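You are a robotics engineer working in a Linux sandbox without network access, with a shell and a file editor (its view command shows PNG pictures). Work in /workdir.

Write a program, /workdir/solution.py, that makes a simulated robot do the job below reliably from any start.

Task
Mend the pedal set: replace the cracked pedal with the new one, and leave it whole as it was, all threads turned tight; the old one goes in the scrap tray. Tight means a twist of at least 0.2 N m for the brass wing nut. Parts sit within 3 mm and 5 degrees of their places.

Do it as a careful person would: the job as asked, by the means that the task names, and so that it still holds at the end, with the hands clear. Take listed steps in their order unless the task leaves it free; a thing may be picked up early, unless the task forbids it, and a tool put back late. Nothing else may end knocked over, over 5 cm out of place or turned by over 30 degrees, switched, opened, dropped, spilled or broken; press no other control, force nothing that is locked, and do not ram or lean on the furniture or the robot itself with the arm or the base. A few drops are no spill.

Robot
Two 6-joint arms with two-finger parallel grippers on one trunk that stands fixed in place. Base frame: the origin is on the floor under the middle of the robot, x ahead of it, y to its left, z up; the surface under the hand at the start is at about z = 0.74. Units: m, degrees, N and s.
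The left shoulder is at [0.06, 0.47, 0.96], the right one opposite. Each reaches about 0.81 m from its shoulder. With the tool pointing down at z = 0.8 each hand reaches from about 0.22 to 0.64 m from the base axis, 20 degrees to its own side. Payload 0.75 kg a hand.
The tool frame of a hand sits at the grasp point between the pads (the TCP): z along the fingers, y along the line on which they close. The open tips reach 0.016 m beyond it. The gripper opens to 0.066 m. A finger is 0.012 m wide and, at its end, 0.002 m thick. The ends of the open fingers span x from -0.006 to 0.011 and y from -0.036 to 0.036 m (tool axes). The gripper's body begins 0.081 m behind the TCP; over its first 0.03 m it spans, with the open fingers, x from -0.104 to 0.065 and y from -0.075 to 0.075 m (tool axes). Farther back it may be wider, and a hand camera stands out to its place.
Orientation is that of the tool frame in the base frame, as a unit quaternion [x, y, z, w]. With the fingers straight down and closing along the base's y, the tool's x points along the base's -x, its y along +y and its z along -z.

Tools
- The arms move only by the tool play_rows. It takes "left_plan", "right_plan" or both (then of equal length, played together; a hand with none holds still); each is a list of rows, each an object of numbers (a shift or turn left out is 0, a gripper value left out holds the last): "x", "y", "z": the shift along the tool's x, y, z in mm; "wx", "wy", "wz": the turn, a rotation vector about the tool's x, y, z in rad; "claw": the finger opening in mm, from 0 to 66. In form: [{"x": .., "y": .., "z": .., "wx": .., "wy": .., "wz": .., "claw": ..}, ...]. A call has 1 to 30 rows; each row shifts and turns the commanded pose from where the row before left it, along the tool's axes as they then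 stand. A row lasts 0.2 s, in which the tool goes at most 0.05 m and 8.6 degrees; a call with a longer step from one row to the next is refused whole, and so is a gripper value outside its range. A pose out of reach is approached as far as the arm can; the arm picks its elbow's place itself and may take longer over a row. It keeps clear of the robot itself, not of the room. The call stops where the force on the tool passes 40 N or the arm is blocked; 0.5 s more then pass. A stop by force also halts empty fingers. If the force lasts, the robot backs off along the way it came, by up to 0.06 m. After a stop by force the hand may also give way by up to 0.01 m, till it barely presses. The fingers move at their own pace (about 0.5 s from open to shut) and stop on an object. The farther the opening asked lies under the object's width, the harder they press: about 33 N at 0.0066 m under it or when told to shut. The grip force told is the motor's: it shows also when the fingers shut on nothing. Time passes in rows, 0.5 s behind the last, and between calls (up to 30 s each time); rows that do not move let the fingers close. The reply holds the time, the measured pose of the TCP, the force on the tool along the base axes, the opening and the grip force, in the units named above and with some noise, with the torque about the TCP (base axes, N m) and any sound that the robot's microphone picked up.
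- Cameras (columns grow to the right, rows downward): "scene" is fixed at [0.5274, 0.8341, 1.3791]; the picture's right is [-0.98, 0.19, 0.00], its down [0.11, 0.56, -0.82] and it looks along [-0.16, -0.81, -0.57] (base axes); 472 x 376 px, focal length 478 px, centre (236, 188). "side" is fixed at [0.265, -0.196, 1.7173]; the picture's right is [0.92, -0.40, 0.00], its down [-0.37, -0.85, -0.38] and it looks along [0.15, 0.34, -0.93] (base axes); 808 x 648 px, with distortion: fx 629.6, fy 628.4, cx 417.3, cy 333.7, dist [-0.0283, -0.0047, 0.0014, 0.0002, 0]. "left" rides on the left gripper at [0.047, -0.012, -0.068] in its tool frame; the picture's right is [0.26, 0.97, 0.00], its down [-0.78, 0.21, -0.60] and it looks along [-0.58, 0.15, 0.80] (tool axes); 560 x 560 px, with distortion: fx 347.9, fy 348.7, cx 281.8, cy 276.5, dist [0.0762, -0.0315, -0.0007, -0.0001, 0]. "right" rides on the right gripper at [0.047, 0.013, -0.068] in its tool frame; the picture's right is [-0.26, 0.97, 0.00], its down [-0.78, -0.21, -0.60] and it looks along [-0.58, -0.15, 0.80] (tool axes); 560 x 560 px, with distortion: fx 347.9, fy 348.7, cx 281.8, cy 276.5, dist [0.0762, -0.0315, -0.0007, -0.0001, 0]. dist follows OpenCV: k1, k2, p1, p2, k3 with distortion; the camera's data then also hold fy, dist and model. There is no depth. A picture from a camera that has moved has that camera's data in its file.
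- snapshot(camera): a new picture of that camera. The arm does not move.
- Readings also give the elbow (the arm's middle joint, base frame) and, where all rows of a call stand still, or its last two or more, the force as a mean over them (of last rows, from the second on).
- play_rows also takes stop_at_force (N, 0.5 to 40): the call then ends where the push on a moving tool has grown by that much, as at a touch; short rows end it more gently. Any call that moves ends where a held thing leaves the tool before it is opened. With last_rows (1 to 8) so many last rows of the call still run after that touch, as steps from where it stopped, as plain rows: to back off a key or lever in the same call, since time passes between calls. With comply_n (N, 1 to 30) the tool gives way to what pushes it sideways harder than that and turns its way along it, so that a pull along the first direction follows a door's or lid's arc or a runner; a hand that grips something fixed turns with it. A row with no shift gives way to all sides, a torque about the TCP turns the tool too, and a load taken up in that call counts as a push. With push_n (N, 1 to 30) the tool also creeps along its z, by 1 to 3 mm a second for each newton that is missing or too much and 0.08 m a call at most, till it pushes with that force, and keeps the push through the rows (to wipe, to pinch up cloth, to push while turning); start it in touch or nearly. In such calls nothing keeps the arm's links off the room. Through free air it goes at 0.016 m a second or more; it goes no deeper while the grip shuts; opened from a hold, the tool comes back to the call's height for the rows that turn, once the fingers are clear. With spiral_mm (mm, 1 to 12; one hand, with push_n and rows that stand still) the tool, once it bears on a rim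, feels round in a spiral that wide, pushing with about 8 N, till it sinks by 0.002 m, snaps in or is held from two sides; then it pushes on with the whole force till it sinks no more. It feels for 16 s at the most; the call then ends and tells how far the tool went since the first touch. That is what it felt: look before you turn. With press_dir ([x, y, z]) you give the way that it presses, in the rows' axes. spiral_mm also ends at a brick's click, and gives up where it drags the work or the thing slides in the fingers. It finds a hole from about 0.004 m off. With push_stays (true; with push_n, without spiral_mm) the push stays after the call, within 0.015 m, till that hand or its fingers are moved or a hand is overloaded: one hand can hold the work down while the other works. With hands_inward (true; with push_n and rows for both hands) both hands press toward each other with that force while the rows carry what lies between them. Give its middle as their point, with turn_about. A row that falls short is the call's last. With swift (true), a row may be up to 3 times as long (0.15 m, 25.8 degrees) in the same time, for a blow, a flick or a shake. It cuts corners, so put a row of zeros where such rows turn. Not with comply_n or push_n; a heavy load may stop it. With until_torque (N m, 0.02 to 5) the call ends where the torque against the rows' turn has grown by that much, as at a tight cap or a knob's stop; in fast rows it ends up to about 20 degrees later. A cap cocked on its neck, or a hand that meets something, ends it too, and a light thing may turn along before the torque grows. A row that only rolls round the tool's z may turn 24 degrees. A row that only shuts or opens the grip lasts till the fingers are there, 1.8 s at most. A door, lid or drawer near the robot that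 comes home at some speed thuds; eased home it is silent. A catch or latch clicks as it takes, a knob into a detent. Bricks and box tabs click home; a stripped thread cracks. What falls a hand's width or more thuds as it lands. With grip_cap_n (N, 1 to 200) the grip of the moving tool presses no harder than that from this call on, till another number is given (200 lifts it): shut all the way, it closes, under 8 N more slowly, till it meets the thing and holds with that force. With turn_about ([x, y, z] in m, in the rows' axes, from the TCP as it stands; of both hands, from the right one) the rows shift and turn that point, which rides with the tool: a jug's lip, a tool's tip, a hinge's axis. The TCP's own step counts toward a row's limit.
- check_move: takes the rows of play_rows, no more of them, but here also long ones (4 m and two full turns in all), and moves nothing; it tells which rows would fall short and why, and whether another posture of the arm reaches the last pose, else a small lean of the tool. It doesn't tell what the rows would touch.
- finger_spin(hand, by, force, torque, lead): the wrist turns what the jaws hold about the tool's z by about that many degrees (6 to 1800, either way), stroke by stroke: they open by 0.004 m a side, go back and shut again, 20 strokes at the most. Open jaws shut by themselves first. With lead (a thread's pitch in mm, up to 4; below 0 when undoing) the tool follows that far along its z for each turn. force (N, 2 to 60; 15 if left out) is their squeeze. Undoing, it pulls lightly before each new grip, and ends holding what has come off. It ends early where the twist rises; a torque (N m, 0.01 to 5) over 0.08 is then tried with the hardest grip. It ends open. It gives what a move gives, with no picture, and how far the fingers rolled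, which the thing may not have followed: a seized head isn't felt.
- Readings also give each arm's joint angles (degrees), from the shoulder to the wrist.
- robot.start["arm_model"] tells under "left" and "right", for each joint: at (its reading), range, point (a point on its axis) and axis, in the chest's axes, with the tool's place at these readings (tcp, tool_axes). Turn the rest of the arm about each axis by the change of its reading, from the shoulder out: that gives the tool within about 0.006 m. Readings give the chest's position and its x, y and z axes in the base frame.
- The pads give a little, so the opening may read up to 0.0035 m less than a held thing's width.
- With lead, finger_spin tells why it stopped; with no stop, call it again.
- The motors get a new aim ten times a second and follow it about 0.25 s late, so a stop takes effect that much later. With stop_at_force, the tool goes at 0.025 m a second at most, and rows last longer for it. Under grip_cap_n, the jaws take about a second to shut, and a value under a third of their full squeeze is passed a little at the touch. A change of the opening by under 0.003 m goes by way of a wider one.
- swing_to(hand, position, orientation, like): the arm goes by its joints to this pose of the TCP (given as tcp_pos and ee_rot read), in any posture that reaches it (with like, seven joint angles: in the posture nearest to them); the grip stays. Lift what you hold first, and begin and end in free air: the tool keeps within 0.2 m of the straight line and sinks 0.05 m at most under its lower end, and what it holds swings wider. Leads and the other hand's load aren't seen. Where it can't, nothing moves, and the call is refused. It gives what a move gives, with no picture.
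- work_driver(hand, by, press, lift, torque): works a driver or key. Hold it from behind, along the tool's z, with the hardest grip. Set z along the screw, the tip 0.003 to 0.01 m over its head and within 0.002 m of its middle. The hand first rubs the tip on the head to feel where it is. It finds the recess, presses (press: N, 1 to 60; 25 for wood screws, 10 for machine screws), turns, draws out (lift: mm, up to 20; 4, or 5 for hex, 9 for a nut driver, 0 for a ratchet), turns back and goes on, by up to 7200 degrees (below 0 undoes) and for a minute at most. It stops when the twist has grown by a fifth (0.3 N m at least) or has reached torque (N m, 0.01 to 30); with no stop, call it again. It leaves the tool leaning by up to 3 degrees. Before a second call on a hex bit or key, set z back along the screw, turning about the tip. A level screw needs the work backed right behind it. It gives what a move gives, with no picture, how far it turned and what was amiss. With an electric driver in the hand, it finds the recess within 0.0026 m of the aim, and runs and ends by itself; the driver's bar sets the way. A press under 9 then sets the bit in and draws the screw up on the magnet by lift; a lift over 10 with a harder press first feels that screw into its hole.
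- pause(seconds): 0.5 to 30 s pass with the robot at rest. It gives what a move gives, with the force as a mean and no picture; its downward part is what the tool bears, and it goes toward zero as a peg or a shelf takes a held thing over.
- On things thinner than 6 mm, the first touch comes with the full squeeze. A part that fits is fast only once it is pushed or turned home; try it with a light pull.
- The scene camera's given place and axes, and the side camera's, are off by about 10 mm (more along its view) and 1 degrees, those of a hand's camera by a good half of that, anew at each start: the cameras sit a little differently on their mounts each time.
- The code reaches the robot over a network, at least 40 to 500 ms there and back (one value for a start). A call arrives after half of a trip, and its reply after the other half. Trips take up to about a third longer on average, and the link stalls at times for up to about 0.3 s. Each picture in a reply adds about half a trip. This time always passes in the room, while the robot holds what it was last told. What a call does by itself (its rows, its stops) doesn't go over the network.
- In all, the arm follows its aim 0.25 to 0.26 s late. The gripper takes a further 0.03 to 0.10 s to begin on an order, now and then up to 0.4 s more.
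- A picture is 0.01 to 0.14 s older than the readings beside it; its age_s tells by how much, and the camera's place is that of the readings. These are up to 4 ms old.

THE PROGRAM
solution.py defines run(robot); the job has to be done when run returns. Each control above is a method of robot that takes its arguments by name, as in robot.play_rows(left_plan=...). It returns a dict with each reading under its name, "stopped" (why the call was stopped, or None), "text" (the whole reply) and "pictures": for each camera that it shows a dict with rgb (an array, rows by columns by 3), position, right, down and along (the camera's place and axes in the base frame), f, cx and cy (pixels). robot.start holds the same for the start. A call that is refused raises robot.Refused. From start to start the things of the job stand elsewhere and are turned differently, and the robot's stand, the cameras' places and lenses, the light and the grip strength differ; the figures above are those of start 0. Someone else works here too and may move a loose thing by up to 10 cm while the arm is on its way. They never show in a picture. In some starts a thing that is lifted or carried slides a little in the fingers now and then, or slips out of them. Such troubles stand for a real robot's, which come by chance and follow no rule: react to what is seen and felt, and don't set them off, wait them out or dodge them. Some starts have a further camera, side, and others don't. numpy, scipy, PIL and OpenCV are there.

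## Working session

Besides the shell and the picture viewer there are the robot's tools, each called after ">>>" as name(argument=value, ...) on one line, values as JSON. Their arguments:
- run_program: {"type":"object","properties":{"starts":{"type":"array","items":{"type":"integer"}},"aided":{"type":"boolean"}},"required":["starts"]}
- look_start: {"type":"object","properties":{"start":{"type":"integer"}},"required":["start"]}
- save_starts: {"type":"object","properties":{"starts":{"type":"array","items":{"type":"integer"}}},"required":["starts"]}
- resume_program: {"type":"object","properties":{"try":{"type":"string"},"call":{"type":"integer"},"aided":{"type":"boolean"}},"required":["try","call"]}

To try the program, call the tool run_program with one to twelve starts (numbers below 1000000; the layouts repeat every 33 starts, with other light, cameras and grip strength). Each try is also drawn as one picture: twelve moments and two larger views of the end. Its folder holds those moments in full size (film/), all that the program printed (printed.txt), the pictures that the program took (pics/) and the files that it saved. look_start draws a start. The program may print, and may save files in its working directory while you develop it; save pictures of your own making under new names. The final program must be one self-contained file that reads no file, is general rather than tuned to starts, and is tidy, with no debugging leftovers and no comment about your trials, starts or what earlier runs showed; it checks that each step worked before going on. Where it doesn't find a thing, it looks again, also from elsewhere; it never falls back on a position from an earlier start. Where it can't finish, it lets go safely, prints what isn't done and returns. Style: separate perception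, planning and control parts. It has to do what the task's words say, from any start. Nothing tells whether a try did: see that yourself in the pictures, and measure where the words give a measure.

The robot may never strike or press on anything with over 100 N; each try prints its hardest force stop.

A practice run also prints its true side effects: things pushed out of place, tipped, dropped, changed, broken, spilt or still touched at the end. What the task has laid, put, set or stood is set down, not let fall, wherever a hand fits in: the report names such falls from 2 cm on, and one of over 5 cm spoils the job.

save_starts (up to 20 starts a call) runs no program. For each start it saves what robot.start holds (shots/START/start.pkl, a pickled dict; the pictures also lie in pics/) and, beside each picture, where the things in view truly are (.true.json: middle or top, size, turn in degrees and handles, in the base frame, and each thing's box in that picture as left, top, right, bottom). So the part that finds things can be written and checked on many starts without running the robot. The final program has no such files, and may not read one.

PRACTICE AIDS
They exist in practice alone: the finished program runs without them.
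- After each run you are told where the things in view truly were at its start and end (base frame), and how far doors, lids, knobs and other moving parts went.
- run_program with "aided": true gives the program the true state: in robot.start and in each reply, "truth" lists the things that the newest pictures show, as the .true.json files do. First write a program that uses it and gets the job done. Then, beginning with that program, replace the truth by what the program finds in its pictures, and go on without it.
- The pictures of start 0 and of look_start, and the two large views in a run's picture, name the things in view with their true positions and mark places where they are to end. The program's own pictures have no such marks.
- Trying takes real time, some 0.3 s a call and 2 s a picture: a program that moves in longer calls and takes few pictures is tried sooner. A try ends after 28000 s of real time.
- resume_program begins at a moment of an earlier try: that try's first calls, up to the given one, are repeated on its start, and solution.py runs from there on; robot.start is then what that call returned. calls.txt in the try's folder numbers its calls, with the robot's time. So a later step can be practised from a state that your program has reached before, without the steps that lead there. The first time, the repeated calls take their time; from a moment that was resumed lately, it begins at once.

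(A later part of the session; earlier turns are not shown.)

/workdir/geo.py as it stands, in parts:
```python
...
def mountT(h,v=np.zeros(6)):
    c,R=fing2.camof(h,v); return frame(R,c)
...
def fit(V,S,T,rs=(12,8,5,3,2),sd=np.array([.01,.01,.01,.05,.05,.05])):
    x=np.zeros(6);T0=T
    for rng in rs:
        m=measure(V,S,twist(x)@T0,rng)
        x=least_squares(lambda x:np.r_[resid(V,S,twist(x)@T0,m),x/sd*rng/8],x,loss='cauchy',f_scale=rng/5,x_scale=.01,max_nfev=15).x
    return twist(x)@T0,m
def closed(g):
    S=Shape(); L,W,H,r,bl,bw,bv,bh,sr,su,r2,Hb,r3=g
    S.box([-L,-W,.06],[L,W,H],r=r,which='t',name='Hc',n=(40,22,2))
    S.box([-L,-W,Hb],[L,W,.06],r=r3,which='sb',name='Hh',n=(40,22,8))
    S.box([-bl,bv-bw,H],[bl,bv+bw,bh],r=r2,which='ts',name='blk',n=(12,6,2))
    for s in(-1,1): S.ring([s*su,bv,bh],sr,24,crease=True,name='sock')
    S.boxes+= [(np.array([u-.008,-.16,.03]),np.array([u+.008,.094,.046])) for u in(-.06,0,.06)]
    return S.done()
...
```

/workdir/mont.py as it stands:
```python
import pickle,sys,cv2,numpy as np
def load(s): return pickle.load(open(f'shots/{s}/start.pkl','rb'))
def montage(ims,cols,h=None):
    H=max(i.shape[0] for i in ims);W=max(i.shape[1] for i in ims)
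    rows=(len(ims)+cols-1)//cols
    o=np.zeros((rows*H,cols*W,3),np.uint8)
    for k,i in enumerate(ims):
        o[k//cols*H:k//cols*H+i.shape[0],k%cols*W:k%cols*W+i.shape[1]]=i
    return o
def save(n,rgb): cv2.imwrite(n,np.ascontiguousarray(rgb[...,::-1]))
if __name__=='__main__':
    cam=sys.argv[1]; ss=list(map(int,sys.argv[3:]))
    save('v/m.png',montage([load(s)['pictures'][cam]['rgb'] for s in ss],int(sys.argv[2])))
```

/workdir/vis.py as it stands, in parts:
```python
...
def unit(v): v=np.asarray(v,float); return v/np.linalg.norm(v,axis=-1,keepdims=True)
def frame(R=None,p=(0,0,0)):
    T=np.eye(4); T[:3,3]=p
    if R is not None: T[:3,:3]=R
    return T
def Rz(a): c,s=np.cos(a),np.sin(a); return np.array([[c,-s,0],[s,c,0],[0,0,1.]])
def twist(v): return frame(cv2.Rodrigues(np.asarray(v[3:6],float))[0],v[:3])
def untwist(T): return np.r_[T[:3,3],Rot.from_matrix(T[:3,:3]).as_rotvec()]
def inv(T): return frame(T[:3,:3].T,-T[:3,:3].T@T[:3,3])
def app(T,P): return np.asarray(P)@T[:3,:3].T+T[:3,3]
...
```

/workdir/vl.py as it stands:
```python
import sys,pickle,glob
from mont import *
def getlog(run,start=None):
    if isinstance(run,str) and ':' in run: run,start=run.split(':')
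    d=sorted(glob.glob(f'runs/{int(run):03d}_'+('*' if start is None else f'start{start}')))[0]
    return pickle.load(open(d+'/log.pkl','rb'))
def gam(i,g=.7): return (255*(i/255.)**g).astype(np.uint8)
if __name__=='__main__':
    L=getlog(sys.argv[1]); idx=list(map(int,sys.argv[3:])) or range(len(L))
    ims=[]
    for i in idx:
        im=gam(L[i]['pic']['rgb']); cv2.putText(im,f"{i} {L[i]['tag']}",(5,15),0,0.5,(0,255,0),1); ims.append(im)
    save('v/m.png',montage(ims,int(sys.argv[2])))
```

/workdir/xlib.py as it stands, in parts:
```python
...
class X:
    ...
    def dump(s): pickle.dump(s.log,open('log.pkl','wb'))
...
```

```bash
cd /workdir; cat >> geo.py <<'E'
def chain(h,q):
    "analytic joint axes/points in base frame from 7 readings"
    q=np.radians(np.array(q,float))[[0,1,3,4,5,6]]; m=MODEL[h]; T=np.eye(4); A=[];P=[]
    for a,p,d in zip(m[0],m[1],q-m[2]):
        A.append(T[:3,:3]@a);P.append(app(T,p)); R=Rot.from_rotvec(a*d).as_matrix(); T=T@frame(R,p-R@p)
    return np.array(A),np.array(P),T@m[3]
MODEL={}
for h,m in load(0)['arm_model'].items():
    k=[0,1,3,4,5,6]; MODEL[h]=(unit(np.array(m['axis'])[k]),np.array(m['point'])[k]+[0,0,.96],np.radians(np.array(m['at'])[k]),frame(Rot.from_matrix(np.array(m['tool_axes']).T).as_matrix(),np.array(m['tcp'])+[0,0,.96]))
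E
cat > g4.py <<'E'
from geo import *
out=pickle.load(open('g2.pkl','rb')); g=np.load('g.npy'); g[4:6]=.046,.019; S=closed(g)
def feats(o,mode):
    A,P,Tf=chain('left',o['e']['r']['left_joint angles']); read=o['V'].given@inv(mountT('left')); p=read[:3,3]; R=read[:3,:3]
    J=np.vstack([np.cross(A,p-P).T,A.T]); cols=[J[:,i] for i in range(6)]
    gz=np.array([0,0,-1.]); pts=[((P[1]+P[2])/2,1.5,1),((P[2]+P[4])/2,1.2,2),((P[4]+P[5])/2,.4,4),(p-.1*R[:,2]-.02*R[:,0],.7,5)]
    tau=np.array([sum(m*9.8*np.cross(c-P[i],gz)@A[i] for c,m,last in pts if last>=i) for i in range(6)])
    if mode>=1: cols+=[J[:,i]*tau[i]*.3 for i in range(1,6)]
    if mode>=2: cols+=[J[:,i]*np.tanh(tau[i]/.05) for i in (3,4)]
    if mode>=3:
        q=np.radians(o['e']['r']['left_joint angles'])[[0,1,3,4,5,6]]; cols+=[J[:,i]*(q[i]-[.7,.3,1.3,0,1.4,0][i]) for i in range(6)]
    hp=o['H'][:3,3]; cols+=[np.r_[1,0,0,0,0,0]*.05,np.r_[0,1,0,0,0,0]*.05,np.r_[np.cross([0,0,1],p-hp),0,0,1]*.5]
    cols+=[np.r_[R[:,k],0,0,0]*.2 for k in range(3)]+[np.r_[0,0,0,R[:,k]]*.2 for k in range(2)]
    return np.array(cols).T,read
def err(o,read):
    true=o['H']@inv(o['T'])@inv(mountT('left',o['v'])); return np.r_[(true-read)[:3,3],Rot.from_matrix(true[:3,:3]@read[:3,:3].T).as_rotvec()]
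W=np.array([1/.0004]*3+[1/.002]*3)
def solve(os_,mode):
    F=[feats(o,mode) for o in os_]; X=np.array([f[0] for f in F]); Y=np.array([err(o,f[1]) for o,f in zip(os_,F)]); w=np.ones(len(Y))
    for it in range(30):
        Xw=(X*W[:,None]*w[:,None,None]).reshape(-1,X.shape[2]); b=np.linalg.solve(Xw.T@Xw+np.eye(X.shape[2])/.02**2,Xw.T@(Y*W*w[:,None]).ravel()); r=Y-X@b; w=1/np.sqrt(1+((r*W)**2).mean(1))
    return b,r,X,F
for s in(1,4,28):
    os_=[o for o in out if o['s']==s]; b,r,X,F=solve(os_,1)
    for o,x,f in zip(os_,X,F):
        e=x@b; true=frame(Rot.from_rotvec(e[3:]).as_matrix()@f[1][:3,:3],f[1][:3,3]+e[:3]); o['T'],m=fit(o['V'],S,inv(true@mountT('left',o['v']))@o['H'],rs=(4,3,2,2))
    for mode in range(4):
        b,r,X,F=solve(os_,mode); print(s,mode,'mad mm',np.round(np.median(abs(r),0)*1.48*np.r_[[1e3]*3,[57.3]*3],2),'\n    off',np.round(np.degrees(b[:6]),2),'rest',np.round(np.degrees(b[6:-8]),2),'H',np.round(b[-8:-5]*[50,50,28],2),'tool',np.round(b[-5:]*[200,200,200,11.5,11.5],2))
    b,r,X,F=solve(os_,1); print(np.round(np.linalg.norm(r[:,:3],axis=1)*1e3,1))
pickle.dump(out,open('g4.pkl','wb'))
E
python3 g4.py
```

```text
1 0 mad mm [0.49 0.42 0.49 0.16 0.05 0.08] 
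    off [ 0.46 -0.23  0.05 -0.46 -1.28 -0.3 ] rest [] H [-2.24  1.84 -0.01] tool [-0.23  0.36 -0.3   0.11  0.05]
1 1 mad mm [0.44 0.35 0.48 0.09 0.07 0.07] 
    off [ 0.47 -0.54 -0.77 -0.49 -1.25 -0.28] rest [0.05 0.61 1.45 0.67 0.23] H [-1.85  1.52 -0.03] tool [-0.32  0.36  0.33  0.12  0.06]
1 2 mad mm [0.45 0.33 0.48 0.09 0.07 0.06] 
    off [ 0.47 -0.56 -0.71 -0.49 -1.24 -0.27] rest [0.06 0.57 0.78 0.41 0.28 0.04 0.02] H [-1.82  1.5  -0.04] tool [-0.34  0.35  0.43  0.12  0.06]
1 3 mad mm [0.43 0.37 0.52 0.08 0.06 0.06] 
    off [ 0.46 -0.04 -0.57 -0.5  -1.26 -0.3 ] rest [-0.17  0.57  1.24  0.27  0.18  0.08  0.    0.06  0.39 -0.16  0.28 -0.19 -0.  ] H [-1.5   1.22 -0.01] tool [-0.39  0.32  0.59  0.14  0.05]
[0.3 0.3 0.9 0.3 0.4 1.2 0.7 1.5 0.4 0.4 1.1 0.9 0.4 0.8 1.4 0.6 0.4 0.6 0.6 1.5 0.5 0.4 0.4 0.8 0.1 8.7 0.6 0.6 0.6 0.7 0.7 0.7 2.  0.4]
4 0 mad mm [0.24 0.22 0.18 0.05 0.08 0.03] 
    off [-0.16 -0.1   0.07  1.23 -1.11  0.07] rest [] H [-2.73  2.33  0.03] tool [-0.09  0.27 -1.18  0.14  0.08]
4 1 mad mm [0.23 0.21 0.18 0.05 0.07 0.03] 
    off [-0.16 -0.06  0.21  1.23 -1.11  0.07] rest [-0.01 -0.11  0.09 -0.06  0.17] H [-2.75  2.35  0.02] tool [-0.09  0.27 -1.2   0.14  0.08]
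4 2 mad mm [0.23 0.22 0.18 0.04 0.07 0.03] 
    off [-0.16 -0.06  0.21  1.22 -1.11  0.07] rest [-0.01 -0.1  -0.09  0.12  0.17  0.01 -0.01] H [-2.75  2.34  0.02] tool [-0.09  0.27 -1.2   0.14  0.08]
4 3 mad mm [0.23 0.2  0.21 0.05 0.07 0.03] 
    off [-0.16 -0.18  0.49  1.23 -1.13  0.07] rest [ 0.02 -0.26 -0.23  0.53  0.12  0.01 -0.    0.03 -0.08 -0.03 -0.06  0.07  0.01] H [-2.64  2.25  0.03] tool [-0.09  0.28 -1.18  0.14  0.08]
[4.5 0.8 0.3 0.7 2.8 0.5 0.3 0.7 0.1 0.2 0.4 0.4 0.5 0.3 0.2 0.3 0.8 0.1 0.1 0.3 0.3 0.3 0.5 0.1 0.2 0.2 0.4 0.1 0.6 0.5 0.5 0.4 0.3 0.4]
28 0 mad mm [0.37 0.26 0.41 0.09 0.08 0.06] 
    off [ 0.66 -0.03  0.13 -1.87  0.34 -0.98] rest [] H [ 1.5  -0.94 -0.21] tool [-0.06  0.32 -1.27  0.15 -0.02]
28 1 mad mm [0.35 0.28 0.31 0.07 0.08 0.06] 
    off [ 0.66  0.26  0.51 -1.87  0.36 -0.96] rest [-0.07 -0.34 -0.12  0.19  0.16] H [ 1.13 -0.7  -0.23] tool [-0.09  0.3  -1.42  0.14 -0.03]
28 2 mad mm [0.36 0.28 0.3  0.07 0.09 0.06] 
    off [ 0.66  0.26  0.5  -1.87  0.36 -0.96] rest [-0.07 -0.33  0.17  0.02  0.16 -0.02  0.01] H [ 1.11 -0.69 -0.23] tool [-0.09  0.3  -1.43  0.14 -0.03]
28 3 mad mm [0.31 0.24 0.3  0.07 0.08 0.07] 
    off [ 0.65 -0.06  0.48 -1.86  0.33 -0.95] rest [ 0.07 -0.34 -0.18 -0.06  0.21 -0.04 -0.   -0.08 -0.35 -0.02 -0.17 -0.06 -0.01] H [ 0.94 -0.57 -0.23] tool [ 0.05  0.28 -1.68  0.14 -0.01]
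[4.6 0.3 0.9 0.8 3.5 0.4 0.4 6.9 3.5 0.3 0.5 0.4 0.2 0.2 0.5 0.3 0.5 1.2 0.5 0.  0.2 0.8 0.1 1.  0.4 0.3 3.6 0.3 0.3 7.6 0.5 0.1 2.9 1.1]
```

```bash
cd /workdir
cat > xlib.py <<'E'
import pickle
DOWN=np.array([[-1.,0,0],[0,1,0],[0,0,-1]])
def Rv(v): return Rot.from_rotvec(np.radians(v)).as_matrix()
def rz(d): return Rz(np.radians(d))
np.set_printoptions(precision=2,suppress=True,linewidth=200)
class X:
    def __init__(s,robot,model,dq):
        s.robot=robot; s.r=robot.start; s.log=[]; s.dq={h:np.radians(dq.get(h,np.zeros(6))) for h in('left','right')}; s.m={}
        for h,m in model.items():
            k=[0,1,3,4,5,6]; s.m[h]=(unit(np.array(m['axis'])[k]),np.array(m['point'])[k]+[0,0,.96],np.radians(np.array(m['at'])[k]),frame(Rot.from_matrix(np.array(m['tool_axes']).T).as_matrix(),np.array(m['tcp'])+[0,0,.96]))
    def q(s,h): return np.radians(s.r[h+'_joint angles'])[[0,1,3,4,5,6]]
    def fk(s,h,q):
        m=s.m[h];T=np.eye(4)
        for a,p,d in zip(m[0],m[1],q-m[2]):
            R=cv2.Rodrigues(a*d)[0]; T=T@frame(R,p-R@p)
        return T@m[3]
    def read(s,h): return frame(Rot.from_quat(s.r[h+'_ee_rot']).as_matrix(),s.r[h+'_tcp_pos'])
    def pose(s,h):
        q=s.q(h); return s.fk(h,q+s.dq[h])@inv(s.fk(h,q))@s.read(h)
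    def call(s,name,**k):
        r=getattr(s.robot,name)(**k)
        if 'left_tcp_pos' in r: s.r=r
        return r
    def extra(s):
        return [l for l in s.r['text'].split('\n') if not l.startswith(('left_','right_','chest','t:','left joints','right joints'))]
    def show(s,h,tag='',H=np.eye(4)):
        r=s.r; T=inv(H)@s.pose(h)
        print(tag,'p',T[:3,3]*1e3,'z',np.degrees(T[:2,2]),'yaw %.1f'%np.degrees(np.arctan2(-T[1,0],-T[0,0])),'F',r[h+'_force'],'T',r[h+'_wrist_torque'],'w',r[h+'_gripper_width'],r[h+'_gripper_force'],*s.extra())
    def rows(s,h,T,step=0.03,astep=7):
        T0=s.pose(h); R0=T0[:3,:3]
        w=Rot.from_matrix(R0.T@T[:3,:3]).as_rotvec(); d=T[:3,3]-T0[:3,3]
        n=int(max(1,np.ceil(np.linalg.norm(d)/step),np.ceil(np.degrees(np.linalg.norm(w))/astep)))
        rows=[]
        for i in range(n):
            Ri=R0@Rot.from_rotvec(w*i/n).as_matrix(); t=Ri.T@d/n*1000
            rows.append(dict(x=t[0],y=t[1],z=t[2],wx=w[0]/n,wy=w[1]/n,wz=w[2]/n))
        return [{k:float(v) for k,v in r.items()} for r in rows]
    def go(s,h,T,it=1,step=0.03,tol=.0004,**k):
        for j in range(it):
            e=untwist(inv(s.pose(h))@T)
            if np.linalg.norm(e[:3])<tol and np.linalg.norm(e[3:])<tol*15: break
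            rows=s.rows(h,T,step)
            for i in range(0,len(rows),30):
                r=s.call('play_rows',**{h+'_plan':rows[i:i+30]},**k)
                if r['stopped']: print('STOP',r['stopped']); return r
        return s.r
    def rel(s,h,d,**k): return s.go(h,frame(None,d)@s.pose(h),**k)
    def play(s,h,rows,**k): return s.call('play_rows',**{h+'_plan':rows},**k)
    def claw(s,h,w,**k): return s.play(h,[{'claw':w}],**k)
    def snap(s,cam,tag='',names=()):
        r=s.robot.snapshot(camera=cam)
        p=r['pictures'][cam]
        s.log.append(dict(tag=tag,cam=cam,pic=p,r={k:v for k,v in s.r.items() if k not in('pictures','text','truth')},truth=r.get('truth'),pose=s.pose(cam) if cam in s.m else None))
        for t in r.get('truth') or []:
            if any(n in t['name'] for n in names): print('   ',t['name'],t.get('centre'),t.get('size'),t.get('yaw'),t.get('tilt'),t.get('foot_top_z'))
        return p
    def dump(s): pickle.dump(s.log,open('log.pkl','wb'))
CAMP={'left':np.array([.047,-.012,-.068]),'right':np.array([.047,.013,-.068])}
CAMA={'left':np.array([-.58,.15,.8]),'right':np.array([-.58,-.15,.8])}
def look(h,target,dist,R):
    return frame(R,np.array(target)-R@(CAMP[h]+unit(CAMA[h])*dist))
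def at(p,yaw,pitch=0): return frame(rz(yaw)@Rv([0,pitch,0])@DOWN,p)
E
python3 -c "
from mont import *
print('MODEL=',load(0)['arm_model'])" > x28.py
cat >> x28.py <<'E'
DQ={'left':[0.66,-0.03,0.13,-1.87,0.34,-0.98]}
H=frame(rz(-91.21),[.453+.0015,.217-.00094,.74])
E
cat > e.py <<'E'
def run(robot):
    x=X(robot,MODEL,DQ); h='left'
    try:
        x.go('right',at([0.3,-0.3,1.0],0))
        nut=app(H,[-.092,.018,.08])
        x.go(h,at(nut+[-.05,0,.12],0))
        for yaw,pitch,d in((0,0,.125),(0,-25,.135),(-90,-20,.135),(-45,30,.125)):
            x.go(h,look(h,nut,d+.04,at(nut,yaw,pitch)[:3,:3]));x.go(h,look(h,nut,d,at(nut,yaw,pitch)[:3,:3]),it=2); x.show(h,'',H); x.snap(h,'nut'); x.rel(h,[0,0,.04])
        T=H@at([-.092,.018,.125],0)   # fingers close across the hub (along v)
        x.go(h,T); x.claw(h,30)
        for i in range(6): x.go(h,T); x.show(h,'settle',H)
        for z in(.115,.105,.098,.092,.092,.092): x.go(h,H@at([-.092,.018,z],0)); x.show(h,'down',H)
        x.snap(h,'pre'); x.claw(h,0); x.show(h,'grip',H); x.snap(h,'grip')
        for i in range(6):
            x.play(h,[{'wz':-np.radians(10)}]*3); x.show(h,'turn',H); x.snap('side','t',['nut'])
        x.snap(h,'turned')
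    finally: x.dump()
E
cat vis.py xlib.py x28.py e.py > solution.py
```

```text
(no output)
```

>>> run_program(starts=[28], aided=true)

```text
start 28: the program ran to its end; ended at 46 s after 52 calls; force stops 0; side effects: pedal nut is still touched; picture: runs/006_start28/film.png
truly, at the start (base frame, m): pedal housing middle [0.453, 0.217, 0.783], turned -91.0 degrees; left pedal middle [0.424, 0.284, 0.779], turned -91.0 degrees; middle pedal middle [0.423, 0.217, 0.779], turned -91.0 degrees; new pedal middle [0.381, -0.015, 0.75], turned 78.0 degrees; housing cover middle [0.453, 0.217, 0.815], turned -91.0 degrees; brass wing nut middle [0.472, 0.309, 0.822], turned -91.0 degrees; brass wing nut middle [0.47, 0.125, 0.822], turned -91.0 degrees; cracked pedal middle [0.422, 0.151, 0.779], turned -91.0 degrees; brass scrap top [0.427, -0.202, 0.744], turned -90.0 degrees; felt hammer head middle [0.339, 0.565, 0.779], turned -90.0 degrees; scrap tray middle [0.427, -0.202, 0.754], turned -90.0 degrees; hammer rest rail middle [0.432, 0.492, 0.748], turned -1.0 degrees; felt hammer head middle [0.339, 0.597, 0.779], turned -90.0 degrees; felt hammer head middle [0.339, 0.629, 0.779], turned -90.0 degrees; felt hammer head middle [0.339, 0.661, 0.779], turned -90.0 degrees; head rack middle [0.335, 0.645, 0.761], turned -90.0 degrees
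truly, at the end (base frame, m): pedal housing middle [0.456, 0.216, 0.783], turned -91.0 degrees; left pedal middle [0.428, 0.283, 0.779], turned -91.0 degrees; middle pedal middle [0.427, 0.216, 0.779], turned -91.0 degrees; new pedal middle [0.381, -0.015, 0.75], turned 78.0 degrees; housing cover middle [0.457, 0.216, 0.815], turned -91.0 degrees; brass wing nut middle [0.477, 0.307, 0.822], turned 88.0 degrees; brass wing nut middle [0.473, 0.123, 0.822], turned -91.0 degrees; cracked pedal middle [0.425, 0.15, 0.779], turned -91.0 degrees; brass scrap top [0.427, -0.202, 0.744], turned -90.0 degrees; hammer rest rail middle [0.432, 0.492, 0.748], turned -1.0 degrees; white mailer left inner wall middle [0.355, -0.393, 0.741], turned to 0.0 degrees (shut 90.0, open 0.0); white mailer left wall top middle [0.355, -0.425, 0.741], turned to 0.0 degrees (shut 90.0, open 0.0); felt hammer head middle [0.339, 0.565, 0.779], turned -90.0 degrees; scrap tray middle [0.427, -0.202, 0.754], turned -90.0 degrees; white mailer left front ear middle [0.268, -0.464, 0.741], turned to -0.0 degrees (shut 90.0, open 0.0); white mailer left outer wall middle [0.355, -0.457, 0.741], turned to -0.0 degrees (shut 90.0, open 0.0)
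truly, parts that move: white mailer left inner wall turns from 90 (shut) to 0 (open) degrees: 0 at the start, 0 to 0 on the way, 0 at the end; white mailer left wall top turns from 90 (shut) to 0 (open) degrees: 0 at the start, 0 to 0 on the way, 0 at the end; white mailer left outer wall turns from 90 (shut) to 0 (open) degrees: -0 at the start, -0 to -0 on the way, -0 at the end; white mailer left back ear turns from 90 (shut) to 0 (open) degrees: 0 at the start, 0 to 0 on the way, 0 at the end; white mailer left front ear turns from 90 (shut) to 0 (open) degrees: -0 at the start, -0 to -0 on the way, -0 at the end
-0.2, 0.5, 2.0] T [-0.1, -0.07, 0.05] w 0.03 0.2
down p [-91.25  18.1  117.25] z [0.03 0.09] yaw 0.1 F [1.7, -0.4, 2.6] T [0.02, 0.1, 0.09] w 0.03 0.1
down p [-91.36  17.9  104.91] z [-0.35 -0.  ] yaw -0.4 F [0.8, -0.4, 3.0] T [-0.03, 0.09, 0.16] w 0.03 0.0
down p [-90.63  16.63  97.48] z [0.08 0.4 ] yaw -0.3 F [1.3, 0.2, 2.8] T [0.1, 0.09, -0.02] w 0.03 0.1
down p [-91.13  14.16  89.57] z [ 0.01 -0.83] yaw -0.3 F [-8.3, 2.7, 1.3] T [0.05, -0.11, 0.07] w 0.03 0.0
down p [-93.11  16.49  89.43] z [-0.31 -0.35] yaw -0.3 F [-6.5, 2.6, -1.0] T [-0.04, 0.0, -0.07] w 0.03 0.1
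down p [-92.75  17.37  90.1 ] z [-0.07 -0.26] yaw -0.0 F [-4.0, 0.5, -1.4] T [0.11, 0.07, -0.19] w 0.03 0.0
grip p [-92.95  18.15  89.99] z [ 0.01 -0.02] yaw -0.0 F [-1.7, 0.5, 0.5] T [-0.09, -0.01, -0.11] w 0.0125 33.2
turn p [-92.85  17.65  90.09] z [-0.09 -0.2 ] yaw 30.1 F [-8.3, 3.2, -0.1] T [-0.15, -0.16, -0.17] w 0.0125 33.1
    brass wing nut [0.477, 0.307, 0.822] [0.038, 0.014, 0.019] -61.0 0 [0.813, 0.832]
    brass wing nut [0.473, 0.123, 0.822] [0.038, 0.014, 0.019] -91.0 0 [0.812, 0.831]
turn p [-92.45  17.85  90.28] z [-0.06 -0.27] yaw 59.9 F [-9.9, 2.6, -0.6] T [-0.05, -0.15, -0.14] w 0.0125 32.7
    brass wing nut [0.477, 0.307, 0.822] [0.038, 0.014, 0.019] -31.0 0 [0.813, 0.832]
    brass wing nut [0.473, 0.123, 0.822] [0.038, 0.014, 0.019] -91.0 0 [0.812, 0.831]
turn p [-92.14  17.78  90.39] z [-0.01 -0.42] yaw 90.1 F [-9.5, 4.0, 0.4] T [-0.21, -0.12, -0.1] w 0.0125 33.3
    brass wing nut [0.477, 0.307, 0.822] [0.038, 0.014, 0.019] -1.0 0 [0.813, 0.832]
    brass wing nut [0.473, 0.123, 0.822] [0.038, 0.014, 0.019] -91.0 0 [0.812, 0.831]
turn p [-91.67  17.58  90.48] z [ 0.09 -0.47] yaw 119.9 F [-9.3, 3.7, -0.2] T [-0.14, -0.16, -0.12] w 0.0125 33.3
    brass wing nut [0.477, 0.307, 0.822] [0.038, 0.014, 0.019] 28.0 0 [0.813, 0.832]
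    brass wing nut [0.473, 0.123, 0.822] [0.038, 0.014, 0.019] -91.0 0 [0.812, 0.831]
turn p [-91.46  17.88  90.48] z [ 0.01 -0.37] yaw 149.7 F [-3.7, 0.3, 0.1] T [-0.11, -0.04, -0.14] w 0.0125 33.5
    brass wing nut [0.477, 0.307, 0.822] [0.038, 0.014, 0.019] 58.0 0 [0.813, 0.832]
    brass wing nut [0.473, 0.123, 0.822] [0.038, 0.014, 0.019] -91.0 0 [0.812, 0.831]
turn p [-91.37  18.68  90.68] z [ 0.   -0.34] yaw 179.7 F [-4.1, 2.0, 1.1] T [-0.15, 0.02, -0.09] w 0.0125 33.4
    brass wing nut [0.477, 0.307, 0.822] [0.038, 0.014, 0.019] 88.0 0 [0.813, 0.832]
    brass wing nut [0.473, 0.123, 0.822] [0.038, 0.014, 0.019] -91.0 0 [0.812, 0.831]
```

```bash
cd /workdir; head -11 runs/006_start28/printed.txt; python3 -c "
from vl import *
L=getlog(6)
save('v/m.png',montage([cv2.resize(gam(L[k]['pic']['rgb'][y:y+200,180:380]),None,fx=2.6,fy=2.6,interpolation=cv2.INTER_CUBIC) for k,y in ((0,170),(1,170),(2,170),(3,170),(4,100),(5,100))],3))
"
```

```text
 p [-82.13 -10.08 110.46] z [-0.12 -0.46] yaw 90.7 F [-9.5, 2.5, 4.0] T [-0.14, 0.11, -0.01] w 0.0659 0.0
 p [-79.22 -27.72 108.02] z [-0.1  24.53] yaw 90.0 F [-22.5, 7.8, 18.2] T [-0.58, 0.05, -0.49] w 0.0649 0.1
 p [-136.36   13.14  106.38] z [19.42  0.6 ] yaw 1.2 F [4.3, 0.5, 1.3] T [0.07, 0.05, -0.25] w 0.0658 0.1
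 p [-91.36   8.4  117.27] z [-20.1  -20.81] yaw 46.1 F [2.9, -0.3, 2.5] T [0.06, 0.12, -0.13] w 0.0658 0.1
settle p [-93.49  16.16 129.61] z [0.25 0.17] yaw -0.2 F [-4.0, 1.7, -0.5] T [-0.01, 0.07, -0.07] w 0.03 0.0
settle p [-93.04  18.38 127.12] z [0.16 0.09] yaw 0.1 F [-8.5, 4.1, 0.2] T [-0.1, -0.09, -0.1] w 0.03 0.1
settle p [-92.94  18.98 125.93] z [0.08 0.01] yaw 0.3 F [-7.1, 2.5, 2.2] T [-0.04, 0.09, -0.1] w 0.03 0.0
settle p [-91.81  20.39 125.42] z [0.16 0.42] yaw 0.3 F [0.0, 0.8, 0.8] T [-0.03, 0.16, 0.08] w 0.03 0.0
settle p [-91.81  19.22 125.34] z [0.17 0.1 ] yaw 0.1 F [0.4, 0.3, 1.3] T [-0.08, -0.02, 0.03] w 0.03 0.0
settle p [-91.51  17.94 124.75] z [ 0.01 -0.06] yaw 0.1 F [-0.2, 0.5, 2.0] T [-0.1, -0.07, 0.05] w 0.03 0.2
down p [-91.25  18.1  117.25] z [0.03 0.09] yaw 0.1 F [1.7, -0.4, 2.6] T [0.02, 0.1, 0.09] w 0.03 0.1
```

View /workdir/v/m.png

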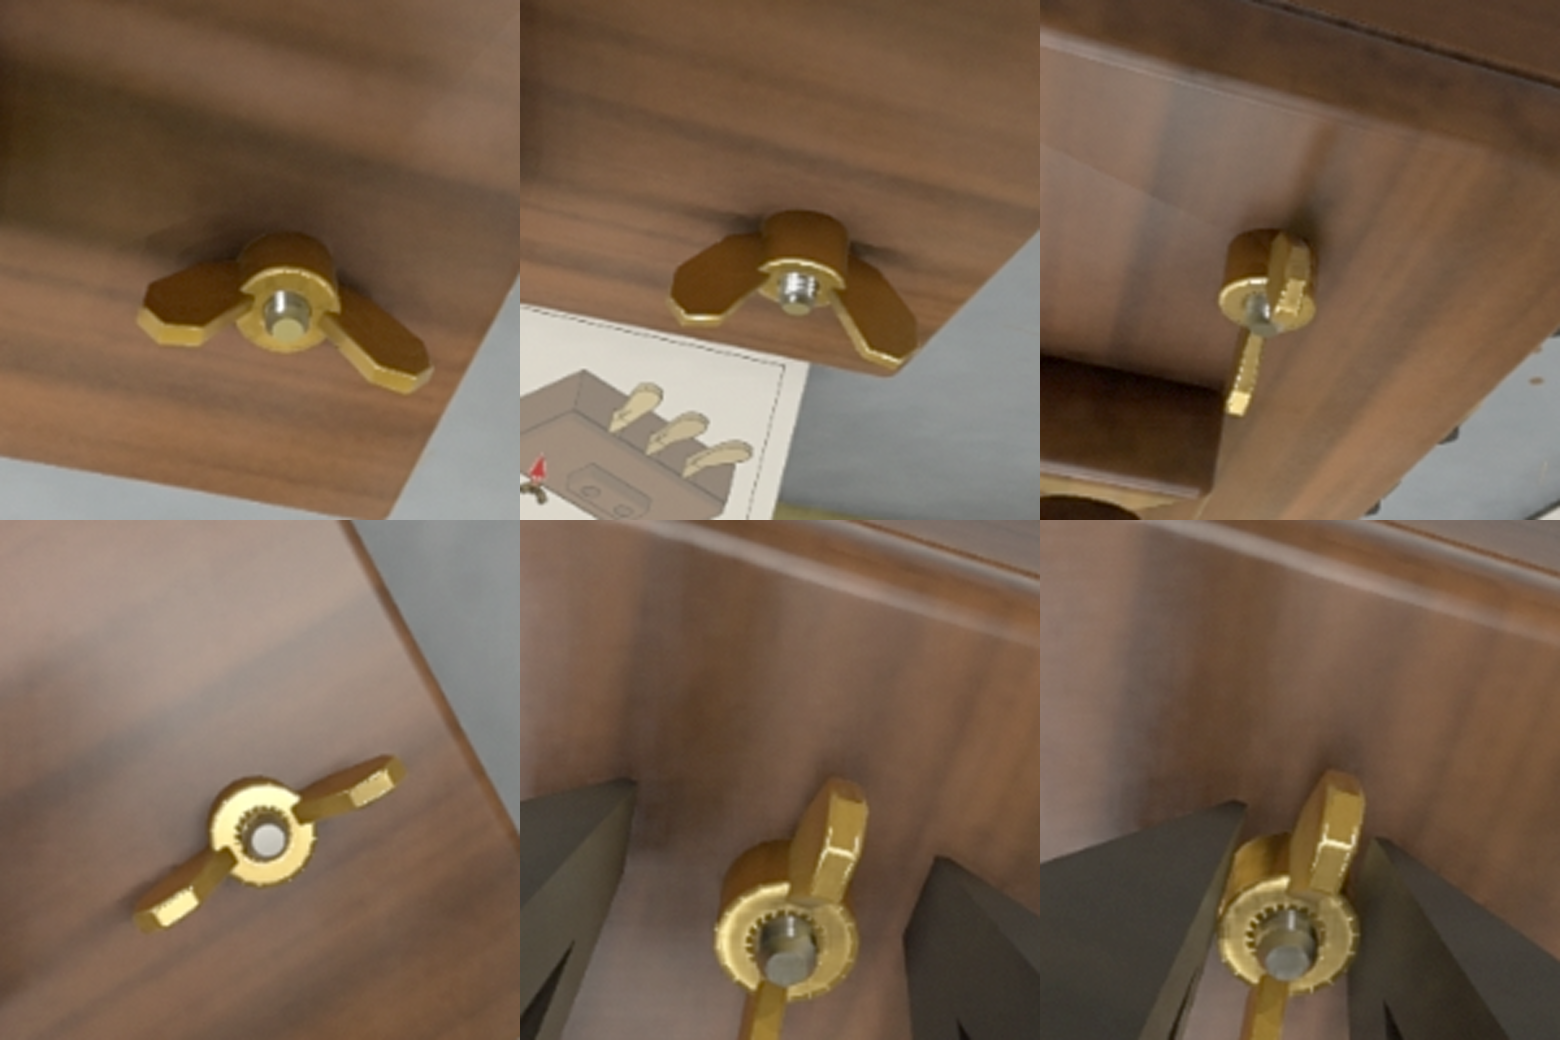

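```bash
cd /workdir
cat > e.py <<'E'
def run(robot):
    x=X(robot,MODEL,{}); rng=np.random.default_rng(0); D=[]
    try:
      for h,p0,yaw in(('left',[.45,.2,.9],0),('left',[.35,.35,.88],-70),('right',[.42,-.15,.88],20)):
        if h=='left': x.go('right',at([0.3,-0.3,1.0],0))
        else: x.go('left',at([0.3,0.35,1.0],0))
        C=at(p0,yaw); x.go(h,frame(None,[0,0,.03])@C)
        x.call('swing_to',hand=h,position=list(map(float,p0)),orientation=Rot.from_matrix(C[:3,:3]).as_quat().tolist()); print(x.extra())
        C0=C.copy()
        def rec(tag): D.append((h,tag,C.copy(),x.read(h),x.q(h),x.r[h+'_force'],x.r[h+'_wrist_torque'],x.r['t']))
        rec('swing')
        for k in range(40):
            sc=[.002,.005,.015][k%3]
            N=C0@twist(np.r_[rng.normal(0,sc,3),rng.normal(0,sc*3,3)]) if k%3==2 else C@twist(np.r_[rng.normal(0,sc,3),rng.normal(0,sc*3,3)])
            n=3 if k%3==2 else 1; rows=[]
            w=Rot.from_matrix(C[:3,:3].T@N[:3,:3]).as_rotvec(); d=N[:3,3]-C[:3,3]
            for i in range(n):
                t=(C[:3,:3]@Rot.from_rotvec(w*i/n).as_matrix()).T@d/n*1e3; rows.append(dict(zip(('x','y','z','wx','wy','wz'),map(float,np.r_[t,w/n]))))
            x.play(h,rows); C=N; rec('move')
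            if k%2: 
                x.call('pause',seconds=1.0); rec('pause')
                if k%8==7: x.call('pause',seconds=6.0); rec('pause6')
    finally: pickle.dump(D,open('log.pkl','wb'))
E
cat vis.py xlib.py x28.py e.py > solution.py
```

```text
(no output)
```

>>> run_program(starts=[28])

```text
start 28: the program ran to its end; ended at 320 s after 204 calls; force stops 0; side effects: none; picture: runs/007_start28/film.png
truly, at the start (base frame, m): pedal housing middle [0.453, 0.217, 0.783], turned -91.0 degrees; left pedal middle [0.424, 0.284, 0.779], turned -91.0 degrees; middle pedal middle [0.423, 0.217, 0.779], turned -91.0 degrees; new pedal middle [0.381, -0.015, 0.75], turned 78.0 degrees; housing cover middle [0.453, 0.217, 0.815], turned -91.0 degrees; brass wing nut middle [0.472, 0.309, 0.822], turned -91.0 degrees; brass wing nut middle [0.47, 0.125, 0.822], turned -91.0 degrees; cracked pedal middle [0.422, 0.151, 0.779], turned -91.0 degrees; brass scrap top [0.427, -0.202, 0.744], turned -90.0 degrees; felt hammer head middle [0.339, 0.565, 0.779], turned -90.0 degrees; scrap tray middle [0.427, -0.202, 0.754], turned -90.0 degrees; hammer rest rail middle [0.432, 0.492, 0.748], turned -1.0 degrees; felt hammer head middle [0.339, 0.597, 0.779], turned -90.0 degrees; felt hammer head middle [0.339, 0.629, 0.779], turned -90.0 degrees; felt hammer head middle [0.339, 0.661, 0.779], turned -90.0 degrees; head rack middle [0.335, 0.645, 0.761], turned -90.0 degrees
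truly, at the end (base frame, m): pedal housing middle [0.453, 0.217, 0.783], turned -91.0 degrees; left pedal middle [0.424, 0.284, 0.779], turned -91.0 degrees; middle pedal middle [0.423, 0.217, 0.779], turned -91.0 degrees; new pedal middle [0.381, -0.015, 0.75], turned 78.0 degrees; housing cover middle [0.453, 0.217, 0.815], turned -91.0 degrees; brass wing nut middle [0.472, 0.309, 0.822], turned -91.0 degrees; brass wing nut middle [0.47, 0.125, 0.822], turned -91.0 degrees; cracked pedal middle [0.422, 0.151, 0.779], turned -91.0 degrees; brass scrap top [0.427, -0.202, 0.744], turned -90.0 degrees; scrap tray middle [0.427, -0.202, 0.754], turned -90.0 degrees; white mailer left inner wall middle [0.355, -0.393, 0.741], turned to 0.0 degrees (shut 90.0, open 0.0); white mailer left wall top middle [0.355, -0.425, 0.741], turned to 0.0 degrees (shut 90.0, open 0.0); felt hammer head middle [0.339, 0.565, 0.779], turned -90.0 degrees; hammer rest rail middle [0.432, 0.492, 0.748], turned -1.0 degrees; felt hammer head middle [0.339, 0.597, 0.779], turned -90.0 degrees; white mailer left outer wall middle [0.355, -0.457, 0.741], turned to -0.0 degrees (shut 90.0, open 0.0)
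truly, parts that move: white mailer left inner wall turns from 90 (shut) to 0 (open) degrees: 0 at the start, 0 to 0 on the way, 0 at the end; white mailer left wall top turns from 90 (shut) to 0 (open) degrees: 0 at the start, 0 to 0 on the way, 0 at the end; white mailer left outer wall turns from 90 (shut) to 0 (open) degrees: -0 at the start, -0 to -0 on the way, -0 at the end; white mailer left back ear turns from 90 (shut) to 0 (open) degrees: 0 at the start, 0 to 0 on the way, 0 at the end
[]
[]
[]
```

```bash
cd /workdir; cat > fr.py <<'E'
exec(open('vis.py').read()+open('xlib.py').read()+open('x28.py').read())
import glob,sys
class R: start=None
x=X(R,MODEL,{})
def ik(h,T,q):
    q=q.copy()
    for i in range(5):
        F=x.fk(h,q); e=untwist(inv(F)@T); J=np.stack([untwist(inv(F)@x.fk(h,q+1e-6*d))/1e-6 for d in np.eye(6)],1); q+=np.linalg.solve(J,e)
    return q
D=pickle.load(open(glob.glob('runs/007*/log.pkl')[0],'rb'))
Q=np.degrees([[ik(d[0],d[2],d[4]),ik(d[0],d[3],d[4]),d[4]] for d in D]); np.save('fr.npy',Q)
print('ik-read',(Q[:,1]-Q[:,2]).mean(0),(Q[:,1]-Q[:,2]).std(0))
import matplotlib; matplotlib.use('Agg'); import matplotlib.pyplot as plt
f,a=plt.subplots(6,3,figsize=(16,11))
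for g in range(3):
    k=slice(66*g,66*g+66)
    for j in range(6):
        a[j,g].plot(Q[k,0,j],'r.-',lw=.5);a[j,g].plot(Q[k,1,j],'b.-',lw=.5);a[j,g].plot(Q[k,0,j]-Q[k,1,j]+Q[k,0,j].mean(),'g',lw=1); a[j,g].grid()
plt.tight_layout();plt.savefig('v/m.png',dpi=100)
E
python3 fr.py 2>&1 | tail -3
```

```text
    import matplotlib; matplotlib.use('Agg'); import matplotlib.pyplot as plt
    ^^^^^^^^^^^^^^^^^
ModuleNotFoundError: No module named 'matplotlib'
```

```bash
cd /workdir; sed -i '/matplotlib/,$d' fr.py; cat >> fr.py <<'E'
for k in range(0,30):
    print(f'{D[k][1]:6s}','dcmd',Q[k,0]-Q[k-1,0],'dq',Q[k,1]-Q[k-1,1],'lag',Q[k,0]-Q[k,1])
for g in range(3):
    k=np.arange(66*g+1,66*g+66); mv=np.array([D[i][1]=='move' for i in k]); dq=Q[k,1]-Q[k-1,1]; lag=Q[k,0]-Q[k,1]
    for name,sg in(('+',1),('-',-1)):
        print(g,name,' '.join('%.2f±%.2f'%(lag[mv&(sg*dq[:,j]>.15),j].mean(),lag[mv&(sg*dq[:,j]>.15),j].std()) for j in range(6)))
    print('pause move rms',dq[~mv].std(0))
E
python3 fr.py | sed 's/  */ /g'
```

```text
ik-read [-0. 0. -0. -0. -0.01 0.01] [0.04 0.05 0.06 0.06 0.07 0.07]
swing dcmd [-6.15 -5.03 5.06 -1.83 -3.03 16.55] dq [-6.45 -6.15 4.5 -2.08 -2.85 16.17] lag [ 0.18 -0.34 -0.1 0.2 -0.1 0.35]
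move dcmd [ 0.08 -0.04 0.32 -0.08 -0.46 -0.02] dq [-0.03 0.25 0.09 0.07 -0.25 -0.06] lag [ 0.29 -0.62 0.13 0.05 -0.31 0.38]
move dcmd [ 0.49 -1.61 1.98 -1.27 -0.18 0.89] dq [ 0.59 -0.26 2.3 -1.07 -0.49 0.98] lag [ 0.2 -1.97 -0.19 -0.16 -0.01 0.3 ]
pause dcmd [ 0. -0. 0. -0. -0. 0.] dq [ 0.01 -0.13 0.19 -0.07 -0.16 0.04] lag [ 0.18 -1.84 -0.39 -0.09 0.15 0.26]
move dcmd [ -1.58 6.69 -14.54 -1.05 7.73 -0.56] dq [ -0.93 5.09 -13.57 -0.86 7.83 0.12] lag [-0.47 -0.24 -1.35 -0.28 0.06 -0.42]
move dcmd [-0.24 -0.75 1.22 0.26 -0.94 -0.4 ] dq [-0.12 0.06 -0.09 -0.11 -0.32 -0.09] lag [-0.6 -1.05 -0.04 0.09 -0.55 -0.74]
pause dcmd [ 0. 0. -0. 0. 0. 0.] dq [-0.13 -0.05 0.3 0.02 -0.41 -0.12] lag [-0.47 -1. -0.34 0.06 -0.14 -0.62]
move dcmd [ 0.61 -0.92 0.9 -0.9 0.18 0.63] dq [ 0.01 -0.04 0.83 -0.74 -0.02 -0.03] lag [ 0.14 -1.89 -0.28 -0.1 0.06 0.03]
move dcmd [-0.66 -0.98 5.62 4.59 -4.52 -3.21] dq [ 0.03 -1.11 5.64 4.15 -4.5 -2.31] lag [-0.56 -1.75 -0.3 0.35 0.04 -0.87]
pause dcmd [ 0. -0. 0. 0. -0. 0.] dq [-0.07 -0.07 0.14 0.27 -0.1 -0.15] lag [-0.49 -1.69 -0.44 0.08 0.14 -0.71]
move dcmd [-0.14 -0.09 0.48 0.23 -1.02 -0.74] dq [-0.14 0. -0.03 0.1 -0.44 -0.64] lag [-0.48 -1.78 0.07 0.21 -0.44 -0.81]
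move dcmd [-0.14 -0.59 1.3 0.43 0.52 -1.98] dq [-0.34 -0.46 1.46 0.65 -0.14 -2.29] lag [-0.28 -1.91 -0.09 -0.01 0.22 -0.5 ]
pause dcmd [-0. -0. 0. 0. -0. -0.] dq [ 0.03 -0.06 0.11 -0.14 0.17 0.08] lag [-0.31 -1.84 -0.2 0.13 0.05 -0.58]
pause6 dcmd [ 0. -0. 0. 0. -0. 0.] dq [-0.04 -0.21 0.14 0.1 0.01 -0.19] lag [-0.26 -1.63 -0.34 0.03 0.04 -0.39]
move dcmd [ 2.64 -6.25 11.38 -4.95 -3.64 5.81] dq [ 2.06 -6.28 11.39 -4.46 -3.78 4.95] lag [ 0.31 -1.61 -0.35 -0.45 0.18 0.47]
move dcmd [-0.26 0.06 0.06 -0.05 -0.6 -0.01] dq [ 0.19 -0.12 0.24 -0.24 -0.23 0.18] lag [-0.14 -1.43 -0.53 -0.27 -0.19 0.28]
pause dcmd [-0. -0. 0. -0. -0. -0.] dq [-0.01 0.03 -0.11 0. 0.08 -0.02] lag [-0.13 -1.46 -0.42 -0.27 -0.27 0.3 ]
move dcmd [ 0.49 1.84 -1.14 -0.2 -0.21 0.82] dq [ 0.07 0.9 -0.49 -0.28 -0.77 0.78] lag [ 0.29 -0.51 -1.07 -0.19 0.29 0.34]
move dcmd [ 0.4 -0.11 -0.86 -1.83 2.63 0.47] dq [ 0.38 0.09 -0.98 -1.68 2.79 0.36] lag [ 0.32 -0.71 -0.95 -0.33 0.13 0.45]
pause dcmd [ 0. -0. 0. -0. 0. 0.] dq [ 0.09 0.01 -0.07 -0.33 0.02 0.33] lag [ 0.23 -0.72 -0.88 -0.01 0.11 0.12]
move dcmd [ 0.46 0.14 0.58 -0.52 -0.6 0.37] dq [ 0.43 0.08 -0.1 -0.35 -0.42 0.01] lag [ 0.26 -0.67 -0.2 -0.18 -0.06 0.49]
move dcmd [-0.76 -0.99 1.65 -0.75 -0.66 0.51] dq [-0.19 -0.04 1.32 -0.67 -0.53 0.61] lag [-0.31 -1.62 0.14 -0.26 -0.19 0.39]
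pause dcmd [-0. 0. -0. -0. 0. -0.] dq [-0.05 -0.02 0.05 -0. -0.03 0.07] lag [-0.26 -1.6 0.09 -0.26 -0.16 0.32]
move dcmd [ -4.39 4.05 -7.86 8.23 -3.13 -10.76] dq [ -4.38 2.76 -6.84 7.69 -3.07 -10.07] lag [-0.27 -0.31 -0.92 0.28 -0.21 -0.37]
move dcmd [-0.3 -0.11 0.03 -0.19 0.28 -0.57] dq [-0.38 0.09 -0.07 0.14 0.2 -0.77] lag [-0.19 -0.51 -0.82 -0.05 -0.13 -0.16]
pause dcmd [0. 0. 0. 0. 0. 0.] dq [-0.02 0.01 -0.04 0. 0.03 -0.02] lag [-0.17 -0.52 -0.78 -0.05 -0.17 -0.14]
pause6 dcmd [ 0. 0. 0. -0. -0. 0.] dq [-0.03 0.07 -0.09 -0.06 -0.07 -0. ] lag [-0.14 -0.59 -0.68 0.01 -0.09 -0.14]
move dcmd [ 0.71 0.17 -1.71 -1.02 2.45 0.28] dq [ 0.33 0.02 -0.94 -0.81 1.97 0.09] lag [ 0.24 -0.44 -1.46 -0.2 0.38 0.05]
move dcmd [ 5.54 2.84 -2.38 -4.88 2.3 11.12] dq [ 5.67 2.53 -2.34 -4.85 2.16 10.71] lag [ 0.1 -0.13 -1.49 -0.23 0.52 0.46]
pause dcmd [ 0. -0. 0. -0. 0. 0.] dq [ 0.02 0.19 -0.32 -0.11 0.36 0.15] lag [ 0.09 -0.32 -1.18 -0.12 0.16 0.31]
0 + 0.20±0.15 -0.39±0.18 -0.20±0.21 0.17±0.12 0.12±0.19 0.40±0.14
0 - -0.26±0.11 -1.73±0.15 -1.15±0.25 -0.23±0.10 -0.13±0.22 -0.40±0.23
pause move rms [0.05 0.09 0.15 0.12 0.14 0.1 ]
1 + 0.32±0.16 -0.20±0.15 -0.07±0.14 0.18±0.17 0.12±0.21 0.43±0.35
1 - -0.32±0.15 -1.12±0.21 -0.84±0.13 -0.25±0.19 -0.05±0.23 -0.31±0.26
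pause move rms [0.07 0.09 0.12 0.12 0.1 0.14]
2 + 0.28±0.12 -0.40±0.19 -0.02±0.29 0.08±0.18 0.19±0.27 0.42±0.33
2 - -0.23±0.10 -2.01±0.08 -0.89±0.54 -0.07±0.18 -0.24±0.24 -0.34±0.16
pause move rms [0.03 0.08 0.13 0.04 0.13 0.08]
```

```bash
cd /workdir; sed -i '/^for k in range(0,30)/,$d' fr.py; cat >> fr.py <<'E'
TAU=[];G=[]
for d in D:
    h,q=d[0],d[4];F=x.fk(h,q); J=np.stack([untwist(inv(F)@x.fk(h,q+1e-6*e))/1e-6 for e in np.eye(6)],1); R=F[:3,:3]
    TAU.append(J.T@np.r_[R.T@d[5],R.T@d[6]])
    sh=np.array([.06,.47 if h=='left' else -.47]); r=np.linalg.norm((F[:3,3]-.15*R[:,2])[:2]-sh); G.append([r,r-.306*np.sin(q[1]),q[1]])
TAU=np.array(TAU);G=np.array(G);lag=Q[:,0]-Q[:,1]
for g in range(3):
  k=np.arange(66*g+1,66*g+66); print(G[k].mean(0))
  for j in range(6):
    A=np.c_[TAU[k,j],np.ones(len(k))]; b=np.linalg.lstsq(A,lag[k,j],rcond=None)[0]; print('  ',j,b,'res %.2f of %.2f'%((lag[k,j]-A@b).std(),lag[k,j].std()),'tau',TAU[k,j].mean().round(2),TAU[k,j].std().round(2))
E
python3 fr.py | sed 's/  */ /g'
```

```text
ik-read [-0. 0. -0. -0. -0.01 0.01] [0.04 0.05 0.06 0.06 0.07 0.07]
[0.47 0.33 0.49]
 0 [-0.38 -0.1 ] res 0.22 of 0.25 tau 0.04 0.33
 1 [ 0.21 -1.08] res 0.55 of 0.57 tau 0.27 0.67
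 2 [-0.14 -0.54] res 0.26 of 0.45 tau 0.17 2.59
 3 [-0. -0.07] res 0.19 of 0.19 tau 0.04 0.15
 4 [ 0.02 -0.04] res 0.21 of 0.21 tau 0.01 1.76
 5 [-3.16 0.02] res 0.27 of 0.43 tau 0.01 0.11
[0.31 0.3 0.03]
 0 [-0.81 -0.06] res 0.21 of 0.30 tau 0.05 0.26
 1 [-0.2 -0.65] res 0.41 of 0.43 tau 0.35 0.6
 2 [-0.16 -0.49] res 0.18 of 0.35 tau 0.09 1.89
 3 [ 0.41 -0.05] res 0.24 of 0.26 tau 0.05 0.18
 4 [-0.02 0.03] res 0.22 of 0.22 tau -0.12 1.06
 5 [-2.58 0.05] res 0.33 of 0.43 tau 0.02 0.11
[0.48 0.32 0.57]
 0 [-0.46 -0.04] res 0.21 of 0.25 tau 0.02 0.3
 1 [ 0.01 -1.08] res 0.66 of 0.66 tau 0.29 0.8
 2 [-0.18 -0.43] res 0.32 of 0.56 tau 0.22 2.59
 3 [-0. 0.03] res 0.17 of 0.17 tau 0.04 0.16
 4 [ 0.1 -0.01] res 0.26 of 0.31 tau 0.06 1.8
 5 [-2.88 -0.01] res 0.24 of 0.38 tau 0.02 0.1
```

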